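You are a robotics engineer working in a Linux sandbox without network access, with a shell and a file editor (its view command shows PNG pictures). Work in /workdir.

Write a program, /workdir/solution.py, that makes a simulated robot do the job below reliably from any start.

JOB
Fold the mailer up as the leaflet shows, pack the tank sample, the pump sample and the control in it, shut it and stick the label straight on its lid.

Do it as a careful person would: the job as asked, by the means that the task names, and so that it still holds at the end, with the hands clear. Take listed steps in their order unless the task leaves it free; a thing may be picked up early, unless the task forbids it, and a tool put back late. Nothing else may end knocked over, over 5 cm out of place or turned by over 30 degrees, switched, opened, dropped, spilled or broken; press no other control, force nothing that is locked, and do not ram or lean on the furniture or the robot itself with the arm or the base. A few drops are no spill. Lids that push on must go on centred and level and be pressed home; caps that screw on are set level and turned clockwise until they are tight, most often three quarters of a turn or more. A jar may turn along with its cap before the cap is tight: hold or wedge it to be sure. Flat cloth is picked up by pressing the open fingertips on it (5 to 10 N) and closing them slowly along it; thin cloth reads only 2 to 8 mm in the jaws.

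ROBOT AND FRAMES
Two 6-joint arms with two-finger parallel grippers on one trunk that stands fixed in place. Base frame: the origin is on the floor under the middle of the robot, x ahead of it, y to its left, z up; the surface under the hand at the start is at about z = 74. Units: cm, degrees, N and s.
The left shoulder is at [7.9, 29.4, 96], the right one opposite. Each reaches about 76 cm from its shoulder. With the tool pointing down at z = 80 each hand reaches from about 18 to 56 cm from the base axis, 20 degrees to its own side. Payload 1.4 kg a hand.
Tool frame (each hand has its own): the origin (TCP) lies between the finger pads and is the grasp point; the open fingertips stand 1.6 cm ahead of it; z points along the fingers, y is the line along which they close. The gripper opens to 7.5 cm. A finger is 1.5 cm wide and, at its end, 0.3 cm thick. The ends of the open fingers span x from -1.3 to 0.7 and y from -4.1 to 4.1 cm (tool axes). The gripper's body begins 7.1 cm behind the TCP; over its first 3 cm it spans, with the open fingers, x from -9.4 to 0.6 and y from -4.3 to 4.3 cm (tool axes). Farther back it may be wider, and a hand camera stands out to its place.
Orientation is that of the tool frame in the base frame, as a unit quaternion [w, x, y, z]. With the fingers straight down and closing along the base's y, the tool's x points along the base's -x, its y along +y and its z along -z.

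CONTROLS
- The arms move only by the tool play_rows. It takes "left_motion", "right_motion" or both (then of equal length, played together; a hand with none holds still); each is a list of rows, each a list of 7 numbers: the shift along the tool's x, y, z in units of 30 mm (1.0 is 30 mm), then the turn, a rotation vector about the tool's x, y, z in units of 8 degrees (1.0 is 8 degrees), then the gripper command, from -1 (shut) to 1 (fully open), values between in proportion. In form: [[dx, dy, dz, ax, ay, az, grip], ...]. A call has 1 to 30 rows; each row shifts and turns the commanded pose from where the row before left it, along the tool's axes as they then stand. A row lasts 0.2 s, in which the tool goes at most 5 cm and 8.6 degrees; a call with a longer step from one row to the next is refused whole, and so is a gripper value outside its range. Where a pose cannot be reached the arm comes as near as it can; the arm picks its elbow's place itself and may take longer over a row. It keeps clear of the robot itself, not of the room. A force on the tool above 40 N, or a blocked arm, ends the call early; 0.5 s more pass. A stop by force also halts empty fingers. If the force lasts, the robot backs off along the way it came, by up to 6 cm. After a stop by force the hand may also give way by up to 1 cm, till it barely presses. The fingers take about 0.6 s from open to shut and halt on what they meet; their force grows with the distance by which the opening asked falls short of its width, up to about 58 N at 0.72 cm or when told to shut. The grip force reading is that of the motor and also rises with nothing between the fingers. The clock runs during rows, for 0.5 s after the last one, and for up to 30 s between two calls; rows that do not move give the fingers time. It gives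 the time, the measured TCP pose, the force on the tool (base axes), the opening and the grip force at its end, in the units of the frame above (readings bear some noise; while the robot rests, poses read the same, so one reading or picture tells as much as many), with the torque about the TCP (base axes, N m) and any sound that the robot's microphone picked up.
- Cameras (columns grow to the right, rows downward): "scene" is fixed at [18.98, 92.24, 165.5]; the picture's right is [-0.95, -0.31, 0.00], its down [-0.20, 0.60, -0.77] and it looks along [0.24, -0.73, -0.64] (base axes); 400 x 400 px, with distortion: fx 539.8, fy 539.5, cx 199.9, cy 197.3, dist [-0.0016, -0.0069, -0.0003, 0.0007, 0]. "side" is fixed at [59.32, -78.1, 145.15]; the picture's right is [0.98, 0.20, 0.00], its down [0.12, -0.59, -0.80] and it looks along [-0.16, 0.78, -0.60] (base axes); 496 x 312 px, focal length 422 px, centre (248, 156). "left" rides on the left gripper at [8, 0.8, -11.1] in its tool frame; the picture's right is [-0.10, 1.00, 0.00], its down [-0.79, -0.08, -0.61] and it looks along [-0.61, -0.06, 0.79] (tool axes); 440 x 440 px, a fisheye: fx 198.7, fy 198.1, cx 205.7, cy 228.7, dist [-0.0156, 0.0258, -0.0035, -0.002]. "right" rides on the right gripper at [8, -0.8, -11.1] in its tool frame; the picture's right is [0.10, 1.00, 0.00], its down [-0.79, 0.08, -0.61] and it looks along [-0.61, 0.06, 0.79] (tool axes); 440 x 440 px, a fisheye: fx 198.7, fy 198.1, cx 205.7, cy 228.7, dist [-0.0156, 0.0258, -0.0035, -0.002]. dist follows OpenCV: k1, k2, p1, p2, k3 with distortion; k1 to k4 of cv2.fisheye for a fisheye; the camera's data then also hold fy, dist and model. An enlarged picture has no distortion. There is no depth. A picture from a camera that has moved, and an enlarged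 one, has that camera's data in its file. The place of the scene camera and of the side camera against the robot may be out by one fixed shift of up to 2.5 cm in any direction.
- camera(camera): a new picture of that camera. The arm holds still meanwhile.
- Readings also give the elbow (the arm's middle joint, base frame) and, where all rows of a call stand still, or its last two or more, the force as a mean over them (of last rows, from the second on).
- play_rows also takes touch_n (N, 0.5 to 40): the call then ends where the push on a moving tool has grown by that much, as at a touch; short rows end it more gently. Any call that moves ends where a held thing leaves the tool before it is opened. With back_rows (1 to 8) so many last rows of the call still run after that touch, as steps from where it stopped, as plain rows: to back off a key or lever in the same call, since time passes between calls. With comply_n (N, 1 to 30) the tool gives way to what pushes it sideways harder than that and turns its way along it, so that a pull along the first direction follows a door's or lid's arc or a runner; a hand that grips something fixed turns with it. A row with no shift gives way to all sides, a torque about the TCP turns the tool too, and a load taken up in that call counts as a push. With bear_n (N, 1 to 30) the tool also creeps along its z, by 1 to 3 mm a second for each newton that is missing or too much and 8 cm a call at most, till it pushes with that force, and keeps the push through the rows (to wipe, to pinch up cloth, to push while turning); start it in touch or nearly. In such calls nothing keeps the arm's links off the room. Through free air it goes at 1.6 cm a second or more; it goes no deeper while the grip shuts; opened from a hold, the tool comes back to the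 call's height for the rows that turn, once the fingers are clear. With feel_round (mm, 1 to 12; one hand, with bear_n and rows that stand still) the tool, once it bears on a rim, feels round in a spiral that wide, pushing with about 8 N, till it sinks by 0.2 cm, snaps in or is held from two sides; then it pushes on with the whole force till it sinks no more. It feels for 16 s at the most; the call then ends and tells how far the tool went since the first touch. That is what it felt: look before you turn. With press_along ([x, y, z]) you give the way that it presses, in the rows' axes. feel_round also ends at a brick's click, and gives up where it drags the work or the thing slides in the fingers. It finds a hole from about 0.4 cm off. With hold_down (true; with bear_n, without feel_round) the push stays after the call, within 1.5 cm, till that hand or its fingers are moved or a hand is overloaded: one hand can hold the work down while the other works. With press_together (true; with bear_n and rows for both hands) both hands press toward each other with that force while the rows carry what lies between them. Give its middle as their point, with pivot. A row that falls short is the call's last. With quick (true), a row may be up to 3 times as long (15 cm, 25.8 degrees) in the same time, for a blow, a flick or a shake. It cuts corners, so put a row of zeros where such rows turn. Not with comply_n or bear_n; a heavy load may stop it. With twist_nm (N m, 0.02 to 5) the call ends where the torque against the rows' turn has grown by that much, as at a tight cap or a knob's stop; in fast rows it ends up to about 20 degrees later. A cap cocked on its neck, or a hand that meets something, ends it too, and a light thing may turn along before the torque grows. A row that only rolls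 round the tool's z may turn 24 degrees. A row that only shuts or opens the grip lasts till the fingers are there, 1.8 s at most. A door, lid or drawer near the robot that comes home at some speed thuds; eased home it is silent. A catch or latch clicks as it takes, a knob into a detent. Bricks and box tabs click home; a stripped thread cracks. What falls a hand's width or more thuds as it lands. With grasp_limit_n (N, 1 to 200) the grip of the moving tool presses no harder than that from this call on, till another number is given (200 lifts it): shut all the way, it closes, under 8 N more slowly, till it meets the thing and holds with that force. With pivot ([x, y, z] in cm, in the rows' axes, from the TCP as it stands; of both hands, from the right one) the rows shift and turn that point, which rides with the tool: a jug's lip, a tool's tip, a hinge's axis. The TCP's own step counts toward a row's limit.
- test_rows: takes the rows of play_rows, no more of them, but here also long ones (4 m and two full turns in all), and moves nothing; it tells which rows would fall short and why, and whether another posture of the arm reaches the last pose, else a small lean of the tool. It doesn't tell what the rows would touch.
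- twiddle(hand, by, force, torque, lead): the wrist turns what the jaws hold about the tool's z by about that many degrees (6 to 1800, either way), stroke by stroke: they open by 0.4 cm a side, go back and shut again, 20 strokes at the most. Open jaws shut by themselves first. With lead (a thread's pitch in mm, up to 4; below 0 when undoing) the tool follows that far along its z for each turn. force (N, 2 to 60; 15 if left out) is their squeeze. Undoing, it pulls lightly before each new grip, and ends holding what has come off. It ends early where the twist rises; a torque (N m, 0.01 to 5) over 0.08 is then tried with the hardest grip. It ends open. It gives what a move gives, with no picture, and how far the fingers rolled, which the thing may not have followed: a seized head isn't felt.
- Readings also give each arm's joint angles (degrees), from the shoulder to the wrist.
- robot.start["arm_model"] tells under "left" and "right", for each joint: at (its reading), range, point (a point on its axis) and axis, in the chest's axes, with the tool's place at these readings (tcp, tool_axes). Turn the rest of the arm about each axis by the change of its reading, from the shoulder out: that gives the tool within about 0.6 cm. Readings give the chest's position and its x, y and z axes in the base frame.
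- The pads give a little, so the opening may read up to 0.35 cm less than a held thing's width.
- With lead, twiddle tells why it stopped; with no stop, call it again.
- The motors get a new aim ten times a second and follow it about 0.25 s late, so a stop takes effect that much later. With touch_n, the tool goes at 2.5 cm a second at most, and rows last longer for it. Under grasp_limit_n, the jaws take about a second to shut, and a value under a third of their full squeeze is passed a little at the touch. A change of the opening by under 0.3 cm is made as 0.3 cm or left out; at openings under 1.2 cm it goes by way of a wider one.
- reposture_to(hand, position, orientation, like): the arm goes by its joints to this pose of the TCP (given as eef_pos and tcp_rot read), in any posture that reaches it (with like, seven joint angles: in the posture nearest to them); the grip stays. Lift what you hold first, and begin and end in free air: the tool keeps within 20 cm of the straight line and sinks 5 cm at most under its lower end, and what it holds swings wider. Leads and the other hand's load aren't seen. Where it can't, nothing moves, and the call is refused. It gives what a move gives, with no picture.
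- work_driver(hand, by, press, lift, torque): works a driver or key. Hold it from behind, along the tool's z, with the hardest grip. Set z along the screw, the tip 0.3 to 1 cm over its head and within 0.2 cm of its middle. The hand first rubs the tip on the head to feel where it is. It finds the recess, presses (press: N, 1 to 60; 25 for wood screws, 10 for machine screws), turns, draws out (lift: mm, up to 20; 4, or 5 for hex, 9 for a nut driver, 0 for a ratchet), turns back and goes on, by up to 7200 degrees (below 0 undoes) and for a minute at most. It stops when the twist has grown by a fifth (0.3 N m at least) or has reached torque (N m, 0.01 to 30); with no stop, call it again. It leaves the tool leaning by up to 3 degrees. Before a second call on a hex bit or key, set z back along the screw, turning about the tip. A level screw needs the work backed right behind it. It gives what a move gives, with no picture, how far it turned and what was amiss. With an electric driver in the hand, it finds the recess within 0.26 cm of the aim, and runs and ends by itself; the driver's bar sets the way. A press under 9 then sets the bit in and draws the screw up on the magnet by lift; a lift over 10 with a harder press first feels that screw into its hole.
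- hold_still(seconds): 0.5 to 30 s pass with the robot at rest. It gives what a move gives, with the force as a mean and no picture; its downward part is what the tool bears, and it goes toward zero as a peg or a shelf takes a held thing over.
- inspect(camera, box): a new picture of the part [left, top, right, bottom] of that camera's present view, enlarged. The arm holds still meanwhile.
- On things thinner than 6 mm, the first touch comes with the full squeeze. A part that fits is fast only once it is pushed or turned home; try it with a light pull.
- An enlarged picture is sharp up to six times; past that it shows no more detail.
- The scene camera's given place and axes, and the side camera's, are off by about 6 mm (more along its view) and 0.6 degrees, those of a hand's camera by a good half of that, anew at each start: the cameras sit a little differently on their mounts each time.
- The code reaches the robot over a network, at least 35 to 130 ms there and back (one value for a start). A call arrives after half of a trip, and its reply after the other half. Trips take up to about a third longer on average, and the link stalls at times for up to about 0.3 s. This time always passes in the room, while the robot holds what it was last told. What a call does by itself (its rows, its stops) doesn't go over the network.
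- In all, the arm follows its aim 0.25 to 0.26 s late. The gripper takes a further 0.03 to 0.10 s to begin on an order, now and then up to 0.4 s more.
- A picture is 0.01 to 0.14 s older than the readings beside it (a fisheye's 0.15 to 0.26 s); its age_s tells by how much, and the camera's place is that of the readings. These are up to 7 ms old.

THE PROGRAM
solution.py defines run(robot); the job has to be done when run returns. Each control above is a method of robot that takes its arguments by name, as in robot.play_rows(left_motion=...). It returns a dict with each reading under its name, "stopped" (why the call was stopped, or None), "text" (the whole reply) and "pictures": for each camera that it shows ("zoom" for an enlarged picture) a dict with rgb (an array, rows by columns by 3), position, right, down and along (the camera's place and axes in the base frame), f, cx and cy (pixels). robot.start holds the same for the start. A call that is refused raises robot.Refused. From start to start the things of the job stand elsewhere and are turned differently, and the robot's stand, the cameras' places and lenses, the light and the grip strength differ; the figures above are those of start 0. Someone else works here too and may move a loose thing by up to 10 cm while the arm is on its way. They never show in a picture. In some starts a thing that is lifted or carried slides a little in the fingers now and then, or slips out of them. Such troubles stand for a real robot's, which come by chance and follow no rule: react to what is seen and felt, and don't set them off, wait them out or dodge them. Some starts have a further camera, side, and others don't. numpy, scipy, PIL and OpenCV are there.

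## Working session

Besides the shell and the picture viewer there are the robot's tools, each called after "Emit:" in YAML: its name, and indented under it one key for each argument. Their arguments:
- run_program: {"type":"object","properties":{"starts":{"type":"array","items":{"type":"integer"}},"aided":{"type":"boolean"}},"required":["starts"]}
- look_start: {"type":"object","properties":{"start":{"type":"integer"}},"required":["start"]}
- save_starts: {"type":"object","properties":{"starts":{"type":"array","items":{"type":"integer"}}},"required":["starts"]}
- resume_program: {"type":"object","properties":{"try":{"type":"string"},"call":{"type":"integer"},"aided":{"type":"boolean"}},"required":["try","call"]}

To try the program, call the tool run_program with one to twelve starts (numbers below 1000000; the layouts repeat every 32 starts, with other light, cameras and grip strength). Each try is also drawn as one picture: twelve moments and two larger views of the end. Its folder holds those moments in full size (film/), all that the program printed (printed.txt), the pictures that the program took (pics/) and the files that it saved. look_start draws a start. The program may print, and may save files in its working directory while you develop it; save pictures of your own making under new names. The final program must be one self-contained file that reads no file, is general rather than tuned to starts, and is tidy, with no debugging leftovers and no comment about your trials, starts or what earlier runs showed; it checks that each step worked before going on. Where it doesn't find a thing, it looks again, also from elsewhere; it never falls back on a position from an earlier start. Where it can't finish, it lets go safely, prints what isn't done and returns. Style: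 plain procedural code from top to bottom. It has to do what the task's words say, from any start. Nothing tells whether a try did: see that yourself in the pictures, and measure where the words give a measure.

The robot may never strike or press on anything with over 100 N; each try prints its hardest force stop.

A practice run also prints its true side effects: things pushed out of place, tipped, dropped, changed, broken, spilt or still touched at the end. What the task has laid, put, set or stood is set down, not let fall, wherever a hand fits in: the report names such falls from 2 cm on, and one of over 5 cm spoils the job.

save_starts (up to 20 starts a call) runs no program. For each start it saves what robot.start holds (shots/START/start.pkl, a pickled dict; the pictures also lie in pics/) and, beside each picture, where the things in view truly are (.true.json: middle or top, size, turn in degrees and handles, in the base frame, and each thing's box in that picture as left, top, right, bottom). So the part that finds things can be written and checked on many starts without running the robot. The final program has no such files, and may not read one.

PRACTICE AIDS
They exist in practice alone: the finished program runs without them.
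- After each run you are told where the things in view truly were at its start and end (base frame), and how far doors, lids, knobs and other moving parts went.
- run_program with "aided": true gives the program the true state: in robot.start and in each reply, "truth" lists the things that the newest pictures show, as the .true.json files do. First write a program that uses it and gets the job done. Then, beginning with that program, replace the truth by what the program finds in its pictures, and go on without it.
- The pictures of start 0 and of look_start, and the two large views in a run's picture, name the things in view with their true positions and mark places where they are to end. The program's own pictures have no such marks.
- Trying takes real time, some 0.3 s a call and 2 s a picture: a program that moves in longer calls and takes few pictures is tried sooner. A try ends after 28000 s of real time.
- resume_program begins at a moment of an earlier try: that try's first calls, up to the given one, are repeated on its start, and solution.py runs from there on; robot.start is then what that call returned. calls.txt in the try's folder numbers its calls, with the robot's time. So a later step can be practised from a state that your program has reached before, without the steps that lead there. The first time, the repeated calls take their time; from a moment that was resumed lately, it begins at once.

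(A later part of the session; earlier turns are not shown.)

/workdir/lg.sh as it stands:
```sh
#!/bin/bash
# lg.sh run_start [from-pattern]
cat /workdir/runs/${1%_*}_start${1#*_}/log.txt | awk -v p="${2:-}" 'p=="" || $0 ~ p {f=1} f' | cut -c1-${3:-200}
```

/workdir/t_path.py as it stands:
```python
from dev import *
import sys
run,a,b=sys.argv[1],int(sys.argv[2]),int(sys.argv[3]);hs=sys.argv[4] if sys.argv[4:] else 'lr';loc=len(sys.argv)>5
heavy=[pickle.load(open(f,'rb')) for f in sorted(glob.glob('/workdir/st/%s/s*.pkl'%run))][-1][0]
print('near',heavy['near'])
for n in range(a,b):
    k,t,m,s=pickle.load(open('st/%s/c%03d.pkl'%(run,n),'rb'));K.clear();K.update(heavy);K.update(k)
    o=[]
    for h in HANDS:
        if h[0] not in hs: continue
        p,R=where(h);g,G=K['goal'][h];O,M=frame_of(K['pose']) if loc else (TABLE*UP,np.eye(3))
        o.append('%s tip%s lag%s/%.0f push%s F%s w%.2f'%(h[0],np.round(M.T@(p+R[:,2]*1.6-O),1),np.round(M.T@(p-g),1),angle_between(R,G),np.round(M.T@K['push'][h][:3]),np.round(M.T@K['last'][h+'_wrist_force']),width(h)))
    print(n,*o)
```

```bash
cd /workdir; cat src/i_plan.py src/z_run.py; cat dry.py
```

```text
# ---------------------------------------------------------------- where to work

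def stage_needs():
    """For each stage the stops of the hands and the mailer as balls, laid out with the mailer at the origin."""
    kept = K['pose'], K['folds']
    K['pose'], K['folds'] = np.zeros(3), {}
    needs = {'pry': ([('right', stop) for stop in (pry_stops(0)[0], pry_stops(25)[-1], wall_grip(58, frame_of((0, 2, 0))), wall_grip(68))],
                     np.vstack([mailer_balls(), mailer_balls(frame_of((0, 3, 0)))]))}
    moments = [tipping(K['pose'], *moment) for moment in ((*TIPPED[:2], 0.5, 0, *TIPPED[4:]), TIPPED, NEARLY, DOWN)]
    needs['walls'] = ([('right', moments[0][2]['right']), ('left', backed(moments[1][2]['left'], 8.5, 5)), ('left', back_grip(130))]
                      + [pair for _, _, stops in moments[1:] for pair in stops.items()],
                      np.vstack([mailer_balls(base, folds) for base, folds, _ in moments]))
    K['folds'] = {'front': 87, 'back': 88}
    for hand in ('right', 'left'):
        stops = [back_ear_stop(hand, fold) for fold in (-25, 148)] + [front_ear_stop(hand, fold, 7) for fold in (-35, 0, 30, 65, 100)]
        stops += [backed(stops[0], 3), backed(stops[2], 3)] + [ear_grip(0, 3.5), ear_grip(50, 0)] * (hand == 'right')
        stops += [side_stop(hand, *moment) for moment in (OUTSIDE, LEVEL, (0, 90, 90, 4, 0, 45, 5.4), (0, 90, 180, 4, 3.8))]
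        holding = ([('right', backed(front_wall_stop(40), 3)), ('left', back_grip(88)), ('left', back_grip(88, lifted(hand, 1))),
                    ('left', backed(back_grip(88), 8, 3))] if hand == 'right' else [('right', side_grip('right', base)) for base in (None, lifted(hand, 1))])
        needs[hand] = [(hand, stop) for stop in stops] + holding, mailer_balls()
        K['folds'].update({hand + ' ' + part: 90 for part in ('outer', 'top', 'inner', 'front ear', 'back ear')})
    needs['lid'] = ([(hand, stop) for hand in HANDS for stop in lid_grips(hand, 4.5)[::3]]
                    + [('right', stop) for stop in (wing_stop('right', -25), wing_stop('right', 155), tuck_grip('right', 60, 0),
                                                    ridge_stop('right', 30, 0), ridge_stop('right', 70, 130))]
                    + [('left', stop) for stop in (wing_pinch('left', -25), wing_pinch('left', 174, 30), behind_stops('left')[-1])],
                    mailer_balls())
    K['pose'], K['folds'] = kept
    return needs


def with_hands(stops, card):
    return np.vstack([card] + [hand_balls(*stop) for _, stop in stops])


def merit_of(stops, balls, site, enough=-np.inf):
    """How well (up to 10) the stops are within reach and the balls clear of feeder and trunk, with the mailer at a site."""
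    merit, (origin, axes) = min(10, 5 * gap(moved(balls, site), [feeder_block()]) + 2, 4 * gap(moved(balls, site), [TRUNK]) + 4), frame_of(site)
    for hand, (p, R, _) in stops:
        if merit > enough:
            merit = min(merit, slack(hand, origin + axes @ (p - TABLE * UP), axes @ R))
    return merit


def best_site(stops, card, liked):
    """The site of most merit near a liked one."""
    balls, sites, best = with_hands(stops, card), [], (-np.inf, None)
    for site in np.mgrid[33:45:1.5, -8:21:2.0, -110:-59:5.0].reshape(3, -1).T:
        beyond = max(0, moved(card, site)[:, 0].max() - K['far']) + max(0, K['near'] + 4 - site[0])
        sites.append((np.linalg.norm((site - liked) * (0.4, 0.25, 0.08)) + beyond, site))
    for cost, site in sorted(sites, key=lambda option: option[0] - merit_of([], balls, option[1])):
        best = max(best, (merit_of(stops, balls, site, best[0] + cost) - cost, site), key=lambda option: option[0])
    return best[1]


def plan_sites():
    """Choose where each stage is done, and note the room that it takes. The table is known to be free as far as the blank lay on it."""
    needs, sites, rooms = stage_needs(), {}, {}
    for stage, liked in (('walls', (40.5, 0, -90)), ('pry', None), ('right', (40.5, 0, -90)), ('left', (40.5, -2, -90)), ('lid', (40.5, 0, -90))):
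        sites[stage] = best_site(*needs[stage], beside(sites['walls'], 0, -5, 5) if liked is None else liked)
        rooms[stage] = moved(with_hands(*needs[stage]), sites[stage])
    stages = list(needs)
    for stage, before in zip(stages[1:], stages):
        rooms[stage] = np.vstack([rooms[stage], moved(needs[stage][1], (sites[stage] + sites[before]) / 2)])
    K.update(sites=sites, rooms=rooms, prying=(needs['pry'][0], with_hands(*needs['pry'])))


def lies_well(strokes):
    """Whether the blank's front wall can be pried up where it lies. Less will do after each stroke that was to mend that."""
    off, begun = K['pose'] - K['sites']['pry'], K['folds'].get('front', 0) > 3
    near = np.linalg.norm(vec(*off[:2], wrap(off[2])) / (3.5, 6, 20)) < (2.2 if begun else 1)
    return near and merit_of(*K['prying'], K['pose']) > min(merit_of(*K['prying'], K['sites']['pry']) - 3, 6) - 4 * begun - strokes


def make_room(*rooms):
    clear_jars(np.vstack(rooms), np.vstack([K['rooms'][stage] for stage in ('walls', 'right', 'left')]))


def route(goal):
    """Poses by which the flat blank is dragged to a goal clear of the feeder, and the room that this takes."""
    start, card = K['pose'], mailer_balls(frame_of(np.zeros(3)))
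    jars, short, best = [jar_block(spot) for spot in K['jars'].values()], wrap(goal[2] - K['pose'][2]), (np.inf,)
    for turning in (short, short - 360 * np.sign(short)) if abs(short) > 130 else (short,):
        t = np.linspace(0, 1, 5 + int(abs(turning) / 12))[1:, None]
        for bow in np.mgrid[-12:13:4.0, -12:21:4.0].reshape(2, -1).T:
            poses = start + t * np.r_[goal[:2] - start[:2], turning] + np.sin(np.pi * t) * np.r_[bow, 0]
            balls = np.vstack([moved(card, pose) for pose in poses])
            cost = (4 * max(0, 2 - gap(balls, [feeder_block(), TRUNK])) + max(0, balls[:, 0].max() - K['far']) + 0.08 * np.linalg.norm(bow)
                    + 2 * max(0, K['near'] + 3 - poses[:, 0].min()) + 0.5 * max(0, balls[:, 1].max() - 34) + 0.01 * abs(turning)
                    + 0.7 * sum(gap(balls, [jar]) < 0.8 for jar in jars))
            best = min(best, (cost, poses, balls), key=lambda option: option[0])
    return best[1:]


# Points of the blank to drag it by, well inside because the fingertips creep over the card.
DRAG_POINTS = [(x, 0) for x in (-11.5, -5.5, 5.5, 11.5)] + [(x, y) for x in (-3.5, 3.5) for y in (-2.5, 8, 13, 16.5)]


def drag_stop(hand, pose, point):
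    """The stop at which the shut fingertips stand on a point of the blank, pointing away from the shoulder."""
    origin, axes = frame_of(pose)
    tip = origin + axes @ vec(*point, CARD + 0.2)
    out = (tip - K['arm'][hand]['point'][0]) * (1, 1, 0)
    return tip_at(tip, tool(unit(out) * np.interp(np.linalg.norm(out), (25, 60), (0.1, 0.75)) - UP, -out))


def drag_postures(hand, poses, point):
    """The arm as balls while it follows a point of the blank along poses, as far as it can."""
    arms = []
    for pose in poses:
        stop = drag_stop(hand, pose, point)
        if slack(hand, *stop[:2]) < 8 or gap(hand_balls(*stop), standing_things() + [TRUNK]) < 1:
            break
        arms.append(arm_balls(hand, posture(hand, *stop[:2])[0], SHUT))
    return arms


def drag_blank(poses):
    """Press a fingertip of each hand on the blank and drag it along poses, as far as they can follow."""
    poses, best = [K['pose'], *poses[:7]], (0, 0, None)
    arms = {hand: {point: drag_postures(hand, poses, point) for point in DRAG_POINTS} for hand in HANDS}
    for left, right in ((left, right) for left in DRAG_POINTS for right in DRAG_POINTS):
        span, gaps = np.linalg.norm(np.subtract(left, right)), [gap_between(*pair) for pair in zip(arms['left'][left], arms['right'][right])]
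        count = next((k for k, room in enumerate(gaps) if room < 3), len(gaps))
        if span > 14 and count > 1:
            best = max(best, (count + 0.02 * min(gaps[:count] + [10]) - 0.01 * abs(span - 23), count, (left, right)))
    need(best[1], 'the blank lies out of reach')
    stops = {hand: [drag_stop(hand, pose, point) for pose in poses[:best[1]]] for hand, point in zip(HANDS, best[2])}
    park('right')
    for hand in HANDS:
        travel(hand, (stops[hand][0][0] + 4 * UP, *stops[hand][0][1:]))
    refit()
    if np.linalg.norm((K['pose'] - poses[0]) / (1, 1, 4)) < 1:
        play({hand: stops[hand][:1] for hand in HANDS}, speed=0.8)
        play({hand: stops[hand][:1] for hand in HANDS}, push={hand: -7 * UP for hand in HANDS})
        steps = {hand: np.diff([p for p, _, _ in stops[hand]], axis=0) for hand in HANDS}
        drags = {hand: [step / (np.linalg.norm(step) + 0.4 / len(steps[hand])) for step in steps[hand]] for hand in HANDS}
        K['pose'] = np.r_[poses[best[1] - 1][:2], wrap(poses[best[1] - 1][2])]
        play({hand: stops[hand][1:] for hand in HANDS}, speed=2.5, rest=2,
             push={hand: [6.5 * drag - 7 * UP for drag in drags[hand]] for hand in HANDS})
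        play({hand: [(stops[hand][-1][0] + height * UP, *stops[hand][-1][1:]) for height in (0.5, 10)] for hand in HANDS},
             push={hand: 0 for hand in HANDS}, rest=1)


# ---------------------------------------------------------------- the job, step by step

def find_things():
    """Find the jars and the label, and choose where to work."""
    card = mailer_balls()
    K.update(near=card[:, 0].min(), far=max(card[:, 0].max() + 1, 63))
    views = fixed_views() + [overview(hand) for hand in HANDS]
    K['label'] = find_label(views)
    need(K['label'] is not None, 'the label is not in view')
    K['bare'] = bare_table(views)
    for name in JARS:
        spot = find_jar(views, name)
        if spot is None:
            search_jar(name)
        else:
            K['jars'][name] = spot
    plan_sites()


def lift_front_wall():
    """Bring the blank to where it is worked on, and pry its front wall up."""
    force, strokes = 23, 0
    for _ in range(22):
        refit('right', front=14 if K['folds'].get('front', 0) > 1 else 0.1)
        if K['folds']['front'] > 45:
            return
        if lies_well(strokes):
            make_room(moved(K['prying'][1], K['pose']))
            park('left')
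            if not attempt(pry_front_wall, force):
                force = max(force - 3, 17)
        else:
            poses, room = route(K['sites']['pry'])
            make_room(K['rooms']['pry'], room)
            strokes += near_site(K['sites']['pry'], 2.5)
            attempt(drag_blank, poses)
    raise Trouble('the front wall does not come up')


def raise_back_wall():
    make_room(*(K['rooms'][stage] for stage in ('walls', 'right', 'left')))
    park('left')
    refit('right', front=6, back=3)
    tip_and_fork(K['sites']['walls'])
    check_hold(front=6, lid=4)


def stand_front_wall():
    hold_mailer('left')
    slide(K['sites']['right'])
    for force in (19, 24):
        crease_front_wall(force)
        check_hold(front=8, left_front_ear=4, right_front_ear=4)
        if K['folds']['front'] > 83:
            return
    need(K['folds']['front'] > 78, 'the front wall does not stay up')


def fold_ears(hand):
    hold_mailer(OTHER[hand])
    slide(K['sites'][hand])
    for name, fold in ((hand + ' back ear', fold_back_ear), (hand + ' front ear', fold_front_ear)):
        if K['folds'].get(name, 0) < 45:
            fold(hand)
            check_hold([{name: angle} for angle in (-5, 10, 25, 40)])
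        need(K['folds'][name] >= 45, f'the {name} does not stay folded')


def fold_side(hand):
    """Roll a side wall over its ears till it clicks. After a failure it is taken up from whatever state it has sprung back to."""
    parts = [hand + ' ' + part for part in ('outer', 'top', 'inner')]
    if K['again']:
        states = [dict(zip(parts, angles)) for angles in ((0, 0, 0), (20, 3, 3), (38, 4, 4), (52, 5, 5), (52, 35, 15), (52, 48, 58), (90, 90, 90))]
        refit(hand, others=states, back=9, **{parts[0]: 4, parts[2]: 6})
    outer = K['folds'].get(parts[0], 0)
    hold_mailer(OTHER[hand])
    slide(K['sites'][hand])
    clicks = K['clicks']
    if outer > 80:
        take(hand, wall_squeeze(hand, 0, 0), 3.5, 7)
    else:
        if outer > 28:
            stop = rolling_stop(hand, outer, K['folds'][parts[1]] + K['folds'][parts[2]])
            travel(hand, backed(stop, 6), backed(stop, 1), speed=3)
        else:
            raise_side(hand)
        roll_over(hand)
    seat_tab(hand)
    need(K['clicks'] > clicks or outer > 80, f'the {hand} side wall did not click home')


def fold_right_ears():
    fold_ears('right')


def fold_right_side():
    fold_side('right')


def fold_left_ears():
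    fold_ears('left')


def fold_left_side():
    fold_side('left')


def pack_jars():
    K['folds'].update(front=90, back=90)
    for _ in range(6):
        refit('left', back=3)
        put_back(K['sites']['lid'])
        name = next((name for name in JARS if name not in K['packed']), None)
        if name is None:
            return
        if name not in K['jars']:
            search_jar(name)
        pack_jar(name)
    raise Trouble('the jars do not stay in the mailer')


def fold_right_wing():
    refit('left', back=3, lid=4)
    put_back(K['sites']['lid'])
    hold_lid('left')
    crease_wing('right')
    leave_lid('left')


def shut_lid():
    refit('right', back=2, lid=4)
    put_back(K['sites']['lid'])
    hold_lid('right')
    take_wing('left')
    break_tuck('right')
    refit('right', tuck=8)
    tilt_lid('left')
    refit('right', lid=4, tuck=6)
    take_ridge('right')
    free_wing('left')
    refit('left', lid=5)
    stand_behind('left')
    tuck_in('right')
    refit('left', lid=15)
    need(K['folds']['lid'] > 84, 'the lid does not stay shut')


def stick_label():
    park('left')
    lay_label(peel_label())
    press_label()


def back_off():
    """Set down what is held, let go and draw both hands back."""
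    for hand in HANDS:
        K['contact'][hand] = vec(0, 0, 1.6)
    carrier = 'left' if K['load'] in JARS else K['holder'] or 'right'
    for hand in (OTHER[carrier], carrier):
        try:
            if hand == carrier and K['way_down'] and width(hand) > 0.1:
                follow(hand, K['way_down'], speed=1.5, push=0)
                if K['load'] in JARS and K['way_down'][-1][0][2] < TABLE + JAR_GRIP + 0.1:
                    K['jars'][K['load']] = where(hand)[0][:2]
            if not parked(hand):
                let_go(hand)
                park(hand)
        except Trouble:
            resume_from_reading(hand)
    K.update(way_down=[], load=None, holder=None)


def attempt(action, *arguments):
    """Do something, and back off if it fails. Returns whether it worked."""
    try:
        action(*arguments)
        return True
    except Trouble as trouble:
        print(f"{action.__name__.replace('_', ' ')}: {trouble}")
        back_off()
        return False


STEPS = (calibrate_on_blank, find_things, lift_front_wall, raise_back_wall, stand_front_wall, fold_right_ears, fold_right_side,
         fold_left_ears, fold_left_side, pack_jars, fold_right_wing, shut_lid, stick_label)


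def run(robot):
    begin(robot)
    for k, step in enumerate(STEPS):
        for count in range(4):
            K['again'] = count > 0
            if attempt(step):
                break
        else:
            print('Not done:', ', '.join(step.__name__.replace('_', ' ') for step in STEPS[k:]))
            return
    park(*HANDS)
# kinematic dry run of the whole job with vision replaced by the truth
import sys,glob,pickle,time
G={}
for f in sorted(glob.glob('/workdir/src/*.py')): exec(compile(open(f).read(),f,'exec'),G)
globals().update({k:v for k,v in G.items() if not k.startswith('__')})
from t_truth import truth
np.set_printoptions(precision=1,suppress=True,linewidth=200,formatter={'float':lambda x:'%g'%round(x+0.0,1)})
import os,traceback;NOSIDE=os.environ.get('NOSIDE')
class Fake:
    class Refused(Exception): pass
    def __init__(s,start):
        s.start=start;s.r={k:v for k,v in start.items() if k!='pictures'};s.r['t']=0;s.cmd={};s.log={};s.step='';s.calls=0;s.why={};s.pics=0
    def note(s,k,v,tag=''):
        d=s.log.setdefault(s.step,{})
        if v<d.get(k,99):
            d[k]=v
            if v<3: s.why[s.step,k]=tag+'/'.join('%s%d'%(f.name[:9],f.lineno) for f in traceback.extract_stack()[3:] if '/src/' in f.filename and f.name not in('call','play','follow','move','shift'))[-34:]
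    def setp(s,h,p,R,w=None):
        q,miss=inverse(h,p,R,reading(h)[2]);s.cmd[h]=(p,R)
        if miss>0.9 and os.environ.get('V') and 'v' not in s.log:
            s.log['v']={};print('MISS',h,p,np.degrees(reading(h)[2]),np.degrees(q),[(f.name,f.lineno) for f in traceback.extract_stack()[2:-4]])
        lim=K['arm'][h]['range'];s.note('slack',-10*miss if miss>0.9 else np.degrees(np.minimum(q-lim[:,0],lim[:,1]-q)).min(),'%s%d:'%(h[0],np.minimum(q-lim[:,0],lim[:,1]-q).argmin()))
        x,y,z,ww=Rotation.from_matrix(R).as_quat();a=np.zeros(7);a[JOINTS]=np.degrees(q)
        s.r.update({h+'_eef_pos':p,h+'_tcp_rot':[ww,x,y,z],h+'_joint angles':a});K['last']=s.r
        if w is not None: s.r[h+'_width']=max(w,3.5 if s.step in('x',) or K.get('jarmode') else 0.5)
    def play_rows(s,**a):
        s.calls+=1;n=len(a.get('left_motion') or a.get('right_motion'));s.r['t']+=0.2*n+0.7
        for i in range(n):
            for h in HANDS:
                if h+'_motion' in a:
                    r=np.array(a[h+'_motion'][i]);p,R=s.cmd.get(h) or reading(h)[:2]
                    s.setp(h,p+R@r[:3]*3,R@turn(np.radians(r[3:6]*8)),(r[6]+1)/2*7.5)
            if i%2==0 or i==n-1:
                B={h:arm_balls(h,reading(h)[2],width(h)) for h in HANDS}
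                for h in HANDS:
                    if K['label'] is not None and s.step!='stick_label': s.note('feeder',gap(B[h],[feeder_block()]))
                    if K['jars'] and not K.get('jarmode'): s.note('jars',gap(B[h],[jar_block(j) for j in K['jars'].values()]))
                    s.note('trunk',gap(B[h][12:],[TRUNK]))
                s.note('arms',gap_between(*B.values()))
        return dict(s.r,stopped=None,text='heard click' if a.get('grasp_limit_n')==30 else '')
    def reposture_to(s,**a): return dict(s.r,stopped=None,text='')
def dry(n,verbose=True):
    st=pickle.load(open(f'/workdir/shots/{n}/start.pkl','rb'));T=truth(n);rb=Fake(st);begin(rb);K['last']=rb.r
    P=vec(*T['mailer']['centre'][:2],T['mailer']['yaw']);K['pose']=P
    def pics(k): rb.pics+=k
    def fake_refit(*a,**k):
        pts=mailer_balls()[:,:3];s=sum(showing(pts).values())
        if a and s<0.7: peek(a[0]);s=sum(showing(pts).values());rb.peeks+=1
        for n_ in set(k)-{'others'}: K['folds'].setdefault(n_.replace('_',' '),0)
        rb.note('shown',s);pics(len(showing(pts)))
    rb.peeks=0
    if NOSIDE: del K['fixed']['side']
    G.update(look=lambda *a:pics(1),fixed_views=lambda *a:[pics(2)],refit=fake_refit,
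      find_jar=lambda v,name,near=None,*a:(vec(*T[name]['centre'][:2]) if near is None else near[:2]),find_label=lambda *a:vec(*T['label']['centre'][:2],T['label']['yaw']),measure_label_grip=lambda g:g)
    x,y=np.mgrid[0:100:0.5,-60:70:0.5];edge=mailer_balls()[:,0].min()-1
    ymax=max(37,max(T[j]['centre'][1] for j in JARS)+4)
    if 'white lead' in T: ymax=min(c[1] for c in T['white lead']['corners'])
    G['bare_table']=lambda v:cv2.distanceTransform(np.uint8((x>edge)&(x<edge+43+10*(y>24))&(y<ymax-3*(x>edge+30))),cv2.DIST_L2,3)/2
    moves=[]
    for nm in('clear_jars','pack_jar'):
        def wrapd(f):
            def g(*a):
                K['jarmode']=True
                try: return f(*a)
                finally: K['jarmode']=False
            return g
        G[nm]=wrapd(globals()[nm])
    G['carry_jar']=lambda a,b,*r:(moves.append('%s%s'%(K['load'][0],a[-1])) if rb.step!='pack_jars' else 0,carry_jar(a,b,*r))[1]
    G['drag_blank']=lambda p:(drag_blank(p),moves.append('drag%s'%K['pose']))[0]
    sq=[]
    G['print']=lambda *a:sq.append('%s:%s%s'%(rb.step[:12],a[1][0],a[2]))
    K['swing']={h:best_swing(h) for h in HANDS};play({h:way_out(h) for h in HANDS});t0=time.time()
    try:
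        for step in STEPS[1:]:
            rb.step=step.__name__;step()
    except Trouble as e: print('  TROUBLE',rb.step,e)
    print(n,' '.join('%s%s'%(k[0],v) for k,v in K.get('sites',{}).items()),*moves,'t=%d calls=%d pics=%d peeks=%d swing=%s cpu=%d'%(rb.r['t'],rb.calls,rb.pics,rb.peeks,list(K['swing'].values()),time.time()-t0))
    lim=dict(shown=0.6,slack=3,feeder=0.7,jars=0.5,trunk=0.5,arms=-1.2)
    bad=['%s:%s=%.1f%s'%(s_[:14],k,v,'(%s)'%rb.why.get((s_,k)) if os.environ.get('V') else '') for s_,d in rb.log.items() for k,v in d.items() if v<lim[k]]
    if bad or sq: print('     ',*bad,'| squeeze' if sq else '',*sq)
if __name__=='__main__':
    for n in (map(int,sys.argv[1:]) if sys.argv[1:] else range(32)): dry(n)
```

```bash
cd /workdir; ./lg.sh 115_51 '== 3' 140 | head -30; ./lg.sh 115_57 '== 6' 140 | head -40; ls views | sed 's/_[0-9]*_[a-z]*.pkl//' | sort | uniq -c | tail -16; cat showv.py | head -40
```

```text
== 3 raise_back_wall call 157 t=220 wall=715
   #161 [37.9 3.9 -100] err [0 0 -0.2]   fr=51(50) bk=-0(-0)
   #181 [36.8 7.1 -81] err [0.1 -0.1 -0.4] q92/59  ~fr=94(49) bk=36 lid=46(-23)
== 4 stand_front_wall call 181 t=262 wall=927
   #187 [36.7 6.9 -83] err [0.2 -0.2 -0.4] q91/60 tilt 2 bk=33 lid=49 Lwing=-5
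   ! 188 right hand out of reach, approached as far as the arm can: row 10 (row 10: the arm would meet the robot's body; short by 0.4 cm and
   #207 [36.9 6.7 -82] err [0 0 -0.2] q88/58  fr=87(88) LfrE=-11(-3) RfrE=-11(-11)
== 5 fold_right_ears call 207 t=292 wall=1058
   #213 [35.5 8.1 -90] err [0 -0.2 -0.6] q90/55 tilt 2
   #234 [35.4 8.2 -90] err [0.1 -0.3 -0.6] q88/54 tilt 2 ~RbkE=-1(87)
TROUBLE 234 fold_right_ears the mailer does not look as it should
   #251 [35 8.1 -89] err [-0.1 0 -0.3] q91/58  bk=35(73) lid=29 Lwing=0
TROUBLE 254 fold_right_ears the left hand shut on nothing
   #267 [35 8.1 -89] err [-0.1 0 -0.3] q91/58  bk=35(73)
TROUBLE 270 fold_right_ears the left hand shut on nothing
   #275 [35 8.1 -89] err [-0.1 0 -0.3]  
    fail
== 6 fold_right_side call 268 t=435 wall=1412
   ! 277 stopped in row 24 (right hand): the held thing left the tool; the commanded pose is now the measured one
   ! 280 stopped in row 2 (right hand): the held thing left the tool; the commanded pose is now the measured one
TROUBLE 289 fold_right_side the right side wall did not click home
   #300 [38.8 6.4 -93] err [0.4 -0.1 0.4] q94/73  ~fr=69 ~bk=73(73) ~LfrE=-9 RfrE=68 ~RbkE=89 Router=46(89) Rtop=37(90) Rinner=73(90)
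   #303 [38.8 6.4 -93] err [0.1 -0.1 0.3] q94/71  ~bk=73(72)
TROUBLE 311 fold_right_side the right hand shut on nothing
   #322 [39.5 5.1 -88] err [0.1 -0.1 0] q94/71  ~fr=77 ~bk=73(73) RfrE=94 Router=50(92) Rtop=34(90) Rinner=73(90)
   #325 [39.5 5.1 -88] err [0 -0.1 -0.6]   ~bk=73(72)
   #336 [39.4 4.6 -94] err [0 0 0] q94/59  bk=84
== 7 fold_left_ears call 345 t=576 wall=1816
   #348 [41.8 5 -92] err [0 -0.1 0.2] q93/74  fr=82 bk=91(88) ~Router=21 ~Rtop=56
   #361 [40.8 -2 -90] err [0 -0.2 -0.1] q93/73  RbkE=92 Router=28 Rtop=60 Rinner=118
   #378 [41.6 -2.5 -95] err [0 0.1 0]   ~LbkE=54(87) ~Lwing=3 RbkE=98
   #388 [41.9 -2.6 -96] err [-0.1 -0.1 -0.5] q93/69  ~LfrE=100(85) RfrE=97 Rtop=57 Rinner=116 Rwing=-5
== 8 fold_left_side call 388 t=640 wall=2039
   #394 [40.8 -2.2 -90] err [0 -0.2 0]  
TROUBLE 413 fold_left_side the left side wall did not click home
   #417 behind left [-0.02 0.71 -0.28] 2.5
   #426 [40.6 -7.7 -88] err [-0.1 2.7 0.4] q81/56  fr=87 bk=68(78) LfrE=84 LbkE=72 Louter=1(70) Ltop=91(90) Linner=13(126) ~RfrE=94 ~RbkE=79
   #430 [40.6 -7.7 -88] err [-0.1 2.8 0] q84/56  bk=68(78)
TROUBLE 433 fold_left_side the right hand shut on nothing
   #444 [40.6 -7.8 -88] err [0 2.8 0.2] q87/55  ~bk=68(73) ~Louter=1(67) ~Ltop=91(90) ~Linner=13(127) RfrE=82
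   #447 [40.6 -7.8 -88] err [0 2.8 0.3] q87/55  ~bk=68(73)
TROUBLE 450 fold_left_side the right hand shut on nothing
   #455 [40.6 -7.8 -88] err [0 2.8 0.3]  
    fail r lag=[-0.1 -0.1 -0.4]/0.3 w=7.50 push=[0 0 0 0 0 0]
     67 112_2
    108 112_29
     18 113_1
     13 114_1
     82 115_35
     65 115_36
     41 115_37
    183 115_38
     93 115_41
    212 115_46
    107 115_47
    116 115_51
    216 115_53
    179 115_55
    138 115_57
    220 115_59
# showv.py cols size files...: views with the believed mailer drawn, cropped round it
from dev import *
import sys
out=[];cols,size=int(sys.argv[1]),int(sys.argv[2])
for f in sys.argv[3:]:
    d=pickle.load(open(f if '/' in f else glob.glob('views/%s*.pkl'%f)[0],'rb'));v=d['view'];K.update(pose=d['pose'],folds=d['folds'])
    u=project(v,mailer_balls()[:,:3]);h,w=v['rgb'].shape[:2]
    if os.environ.get('AT'):
        a=[float(x) for x in os.environ['AT'].split(',')];u=project(v,place(*a[:3])+np.vstack([np.eye(3),-np.eye(3)])*a[3])
    lo=np.clip(u.min(0)-8,0,[w,h]);hi=np.clip(u.max(0)+8,0,[w,h]);c=(lo+hi)/2;r=max((hi-lo).max()/2,20);s=size/2/r
    im=cv2.warpAffine(v['rgb'][:,:,::-1],np.array([[s,0,size/2-s*c[0]],[0,s,size/2-s*c[1]]]),(size,size),flags=cv2.INTER_CUBIC)
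    im=np.uint8(255*(im/255.)**0.65)
    if not os.environ.get('RAW'):
        for n,(o,A) in panel_frames(K['pose'],K['folds']).items():
            cv2.polylines(im,[np.int32(((project(v,o+COARSE_RIMS[n]@A.T)-c)*s+size/2).clip(-3000,3000))],True,(0,255,255),1,cv2.LINE_AA)
    cv2.putText(im,f[-16:],(3,12),0,0.4,(255,255,255));out.append(im)
while len(out)%cols: out.append(out[0]*0)
cv2.imwrite('v/a.png',np.vstack([np.hstack(out[i:i+cols]) for i in range(0,len(out),cols)]))
```

```bash
cd /workdir; ls views/115_57_29* views/115_57_30* views/115_57_42*; python3 showv.py 3 330 $(ls views/115_57_29[89]* views/115_57_300* views/115_57_42[3-6]* | head -6)
```

```text
views/115_57_298_scene.pkl
views/115_57_299_side.pkl
views/115_57_300_right.pkl
views/115_57_301_scene.pkl
views/115_57_302_side.pkl
views/115_57_303_right.pkl
views/115_57_420_side.pkl
views/115_57_421_right.pkl
views/115_57_423_scene.pkl
views/115_57_424_side.pkl
views/115_57_425_left.pkl
views/115_57_426_right.pkl
views/115_57_427_scene.pkl
views/115_57_428_side.pkl
views/115_57_429_left.pkl
```

View /workdir/v/a.png

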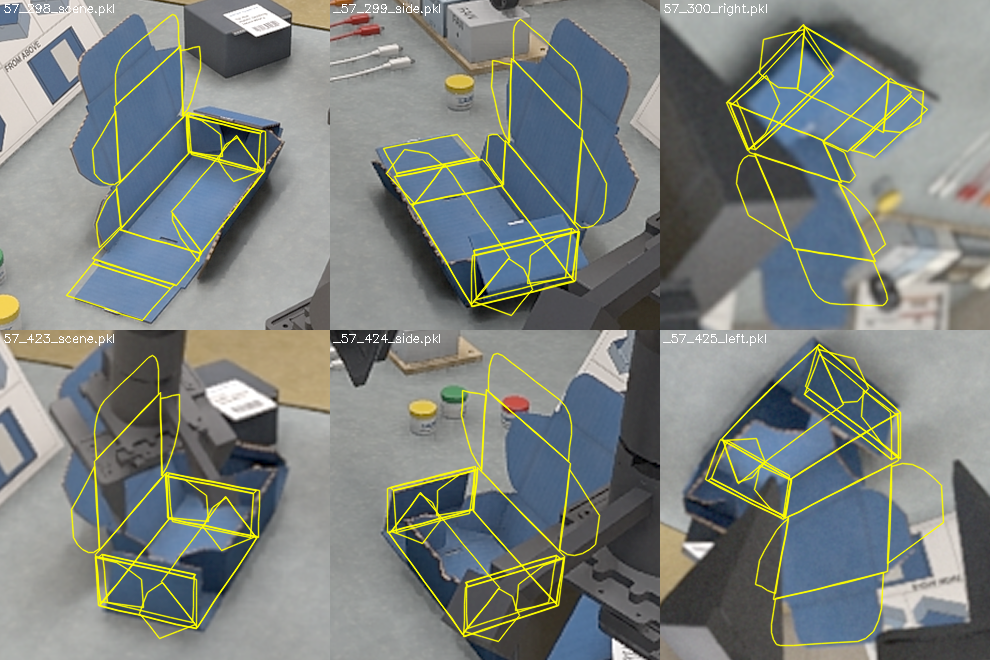

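```bash
cd /workdir; cat t_edge1.py; cat t_cal.py | head -30
```

```text
from dev import *
for s in range(32):
    class R: start=pickle.load(open(f'shots/{s}/start.pkl','rb'))
    begin(R);o=[];T=__import__('t_truth').truth(s);K['label']=vec(*T['label']['centre'][:2],T['label']['yaw'])
    for cams in (['scene'],list(K['cameras'])):
        e=table_edge([aim_of(c) for c in cams]);o.append('None' if e is None else '%.1f %.2f/%.2f'%(e,K['share'][int(2*e)-2:int(2*e)+3].max(),K['share'][int(2*e)+7:].max()))
    print(s,*o,sep=' | ',end='\n' if s%2 else '          ')
print('runs')
for run in sorted({f.split('/')[1][:-len(f.split('_',2)[2])-1] for f in glob.glob('views/11[2-5]_*')}):
    try: h=[pickle.load(open(f,'rb')) for f in sorted(glob.glob('/workdir/st/%s/s*.pkl'%run))]
    except Exception: continue
    if len(h)<3 or h[0][2]>0: continue
    K.clear();K.update(h[2][0])
    fs=[f for f in sorted(glob.glob('views/%s_*'%run)) if h[1][2]<int(f.split('_')[2])<=h[2][2]]
    e=table_edge([pickle.load(open(f,'rb'))['view'] for f in fs])
    print(run,int(run.split('_')[1])%32,len(fs),'None' if e is None else '%.1f %.2f/%.2f'%(e-K['toff'][0],K['share'][int(2*e)-2:int(2*e)+3].max(),K['share'][int(2*e)+7:].max()))
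from dev import *
import sys
run=sys.argv[1];lo,hi=int(sys.argv[2]),int(sys.argv[3])
heavy=pickle.load(open(sorted(glob.glob('/workdir/st/%s/s*.pkl'%run))[0],'rb'))[0];K.update(heavy)
fs=[f for f in sorted(glob.glob('views/%s_*'%run)) if lo<=int(f.split('_')[2])<hi and f.endswith(('left.pkl','right.pkl'))]
K['pose']=pickle.load(open(fs[0],'rb'))['pose'];K['tips']=pickle.load(open('st/%s/c%03d.pkl'%(run,hi-1),'rb'))[0]['tips']
for f in fs:
    v=placed(pickle.load(open(f,'rb'))['view'])
    a=aimed_at_blank(v);cnt=fit_camera_to_blank(a,K['pose'],(16,10,6,3,2))[2]
    if sight_blank(a,(16,10,6,3,2)): calibrate()
    print(f[6:],cnt,np.round([s['misfit'] for s in K['sights']],1),K['pose'])
print(K['tips']);print({h:np.round((K['error'][h]-ERROR_MEAN)/ERROR_SPREAD,1) for h in HANDS})
bad=[s for s in K['sights'] if s['misfit']>8];K['sights']=[s for s in K['sights'] if s['misfit']<=8];calibrate();calibrate()
print(np.round([s['misfit'] for s in K['sights']],1),np.round((K['error']['right']-ERROR_MEAN)/ERROR_SPREAD,1))
for s in bad+K['sights'][5:9]:
    v=placed(s['view']);o,A=frame_of(K['pose']);d=np.r_[o+A@s['p']-v['p'],rotvec(A@s['R']@v['R'].T)]
    a,B,pts,ax=forward('right',s['view']['reading'][2]);J=np.vstack([np.cross(ax,v['p']-pts).T,ax.T])
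    print('d',d[:3],np.degrees(d[3:]),'dq',np.degrees(np.linalg.solve(J,d)),'tq',weight_torques(pts,ax,a,B))
```

```bash
cd /workdir; python3 t_path.py 115_51 161 179 lr loc | cut -c1-190; ls /workdir/*/115_start51 -d 2>/dev/null; ls | head -80 | tr '\n' ' '
```

```text
near 29.99294412695101
161 l tip[-41.1 -34.1 22.6] lag[0 -0.1 0.2]/0 push[0 0 0] F[-1 0 1] w7.49 r tip[3.8 -8.5 8.6] lag[0.1 0.1 -0.3]/0 push[0 0 0] F[-2 1 -1] w7.49
162 l tip[-41.1 -34.1 22.6] lag[0 -0.1 0.2]/0 push[0 0 0] F[0 0 0] w7.49 r tip[4.4 -8.6 5.9] lag[0 0 0.1]/1 push[0 0 0] F[-3 1 1] w3.49
163 l tip[-41.1 -34.1 22.6] lag[0 -0.1 0.2]/0 push[0 0 0] F[1 0 0] w7.49 r tip[4.4 -6.4 2.6] lag[-0.1 0.1 0.2]/1 push[0 0 0] F[0 0 1] w3.49
164 l tip[-41.1 -34.1 22.6] lag[0 -0.1 0.2]/0 push[0 0 0] F[1 0 0] w7.49 r tip[4.4 -6.1 2.1] lag[0 0.2 0.1]/1 push[0 0 0] F[0 -1 1] w0.22
165 l tip[-49.7 11.6 22.6] lag[-0.1 -0.1 0.2]/0 push[0 0 0] F[1 -1 -1] w7.49 r tip[5.5 -5.7 6.6] lag[0.5 0.2 0.1]/2 push[0 0 0] F[-2 -2 1] w0.22
166 l tip[-49.7 11.6 22.6] lag[-0.1 -0.1 0.2]/0 push[0 0 0] F[1 0 0] w7.49 r tip[5.2 -5.7 6.4] lag[0.3 0.2 -0.1]/3 push[0 0 0] F[2 2 0] w0.22
167 l tip[-12.3 13.2 12.8] lag[0 -0.1 0]/1 push[0 0 0] F[-1 1 1] w4.99 r tip[5.2 -5.7 6.3] lag[0.2 0.2 -0.2]/3 push[0 0 0] F[1 0 0] w0.22
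168 l tip[-5.7 9.7 9.8] lag[-0.2 0.5 0.3]/1 push[0 0 0] F[-3 0 0] w4.99 r tip[5.4 -5.9 6.2] lag[0.4 0.1 -0.3]/3 push[0 0 0] F[1 1 0] w0.22
169 l tip[-5.7 9.6 9.6] lag[-0.2 0.3 0.1]/1 push[0 0 0] F[-3 3 0] w3.36 r tip[5.4 -5.9 6.2] lag[0.4 0 -0.3]/3 push[0 0 0] F[1 0 1] w0.22
170 l tip[-6.3 7.3 5.1] lag[-0.1 1.4 0.9]/3 push[0 0 0] F[-1 4 1] w3.36 r tip[5.1 -6.5 2.5] lag[0.6 -0.7 0.3]/1 push[0 0 0] F[5 -4 4] w0.22
171 l tip[-6.1 6.5 5] lag[0.2 0.7 0.8]/1 push[0 0 0] F[-1 2 2] w3.36 r tip[20.8 -7.2 12.1] lag[0.3 0 -0.5]/1 push[0 0 0] F[-1 2 -3] w3.01
172 l tip[-5.3 0.5 3.8] lag[0.9 -1.9 0.4]/6 push[0 -2 -5] F[-2 -1 10] w3.36 r tip[20.8 -7.2 12.1] lag[0.2 0 -0.5]/1 push[0 0 0] F[0 1 -1] w3.01
173 l tip[-5.3 0.5 3.8] lag[0.9 -1.9 0.4]/6 push[0 -2 -5] F[-2 -1 10] w3.36 r tip[20.8 -7.2 12.1] lag[0.2 0 -0.5]/1 push[0 0 0] F[0 0 -1] w3.01
174 l tip[-6.6 3.9 2.6] lag[-0.3 -1.3 -1.6]/3 push[0 0 -8] F[0 -3 4] w3.36 r tip[20.7 -7.1 12.2] lag[0.2 0 -0.5]/1 push[0 0 0] F[0 0 -1] w3.01
175 l tip[-6.6 3.9 2.6] lag[-0.3 -1.3 -1.6]/3 push[0 0 -8] F[0 -3 4] w3.36 r tip[20.7 -7.1 12.2] lag[0.2 0 -0.5]/1 push[0 0 0] F[0 0 -1] w3.01
176 l tip[-6.6 3.9 2.6] lag[-0.3 -1.3 -1.6]/3 push[0 0 -8] F[0 -3 4] w3.36 r tip[20.7 -7.1 12.2] lag[0.2 0 -0.5]/1 push[0 0 0] F[0 0 -1] w3.01
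177 l tip[-6.6 3.9 2.6] lag[-0.3 -1.3 -1.6]/3 push[0 0 -8] F[0 -3 4] w3.36 r tip[20.7 -7.1 12.2] lag[0.2 0 -0.5]/1 push[0 0 0] F[0 0 -1] w3.01
178 l tip[-6.7 4 2.5] lag[-0.4 -1.3 -1.7]/4 push[0 0 -8] F[1 -1 2] w3.36 r tip[13.2 -8.3 16.4] lag[0.4 -0.1 -0.2]/0 push[0 0 0] F[1 -1 -1] w7.46
/workdir/runs/115_start51
__pycache__ calan.py calan2.py calan3.py d1.txt d2.txt dev.py dry.py e1.py e2.py e3.py e4.py e5.py e6.py ed.py ex.py fing.py fitcoll.py kin.py lg.sh lib.py mont.py old_dev.py old_dev2.py old_fold_v1.py old_lid_P2.py pics pics.sh planB.py planC.py planD.py pp.sh runs shots showl.py showv.py sites.pkl solution.py src src_v1 src_v2 src_v3 src_v4 src_v5 st st_a.pkl start0 t.py t_cal.py t_col.py t_edge0.py t_edge1.py t_find.py t_fit.py t_lag.py t_park.py t_path.py t_q.py t_s.py t_site.py t_site2.py t_site3.py t_things.py t_top.py t_truth.py t_turn.py t_txt.py t_x.py v views vis.py 
```

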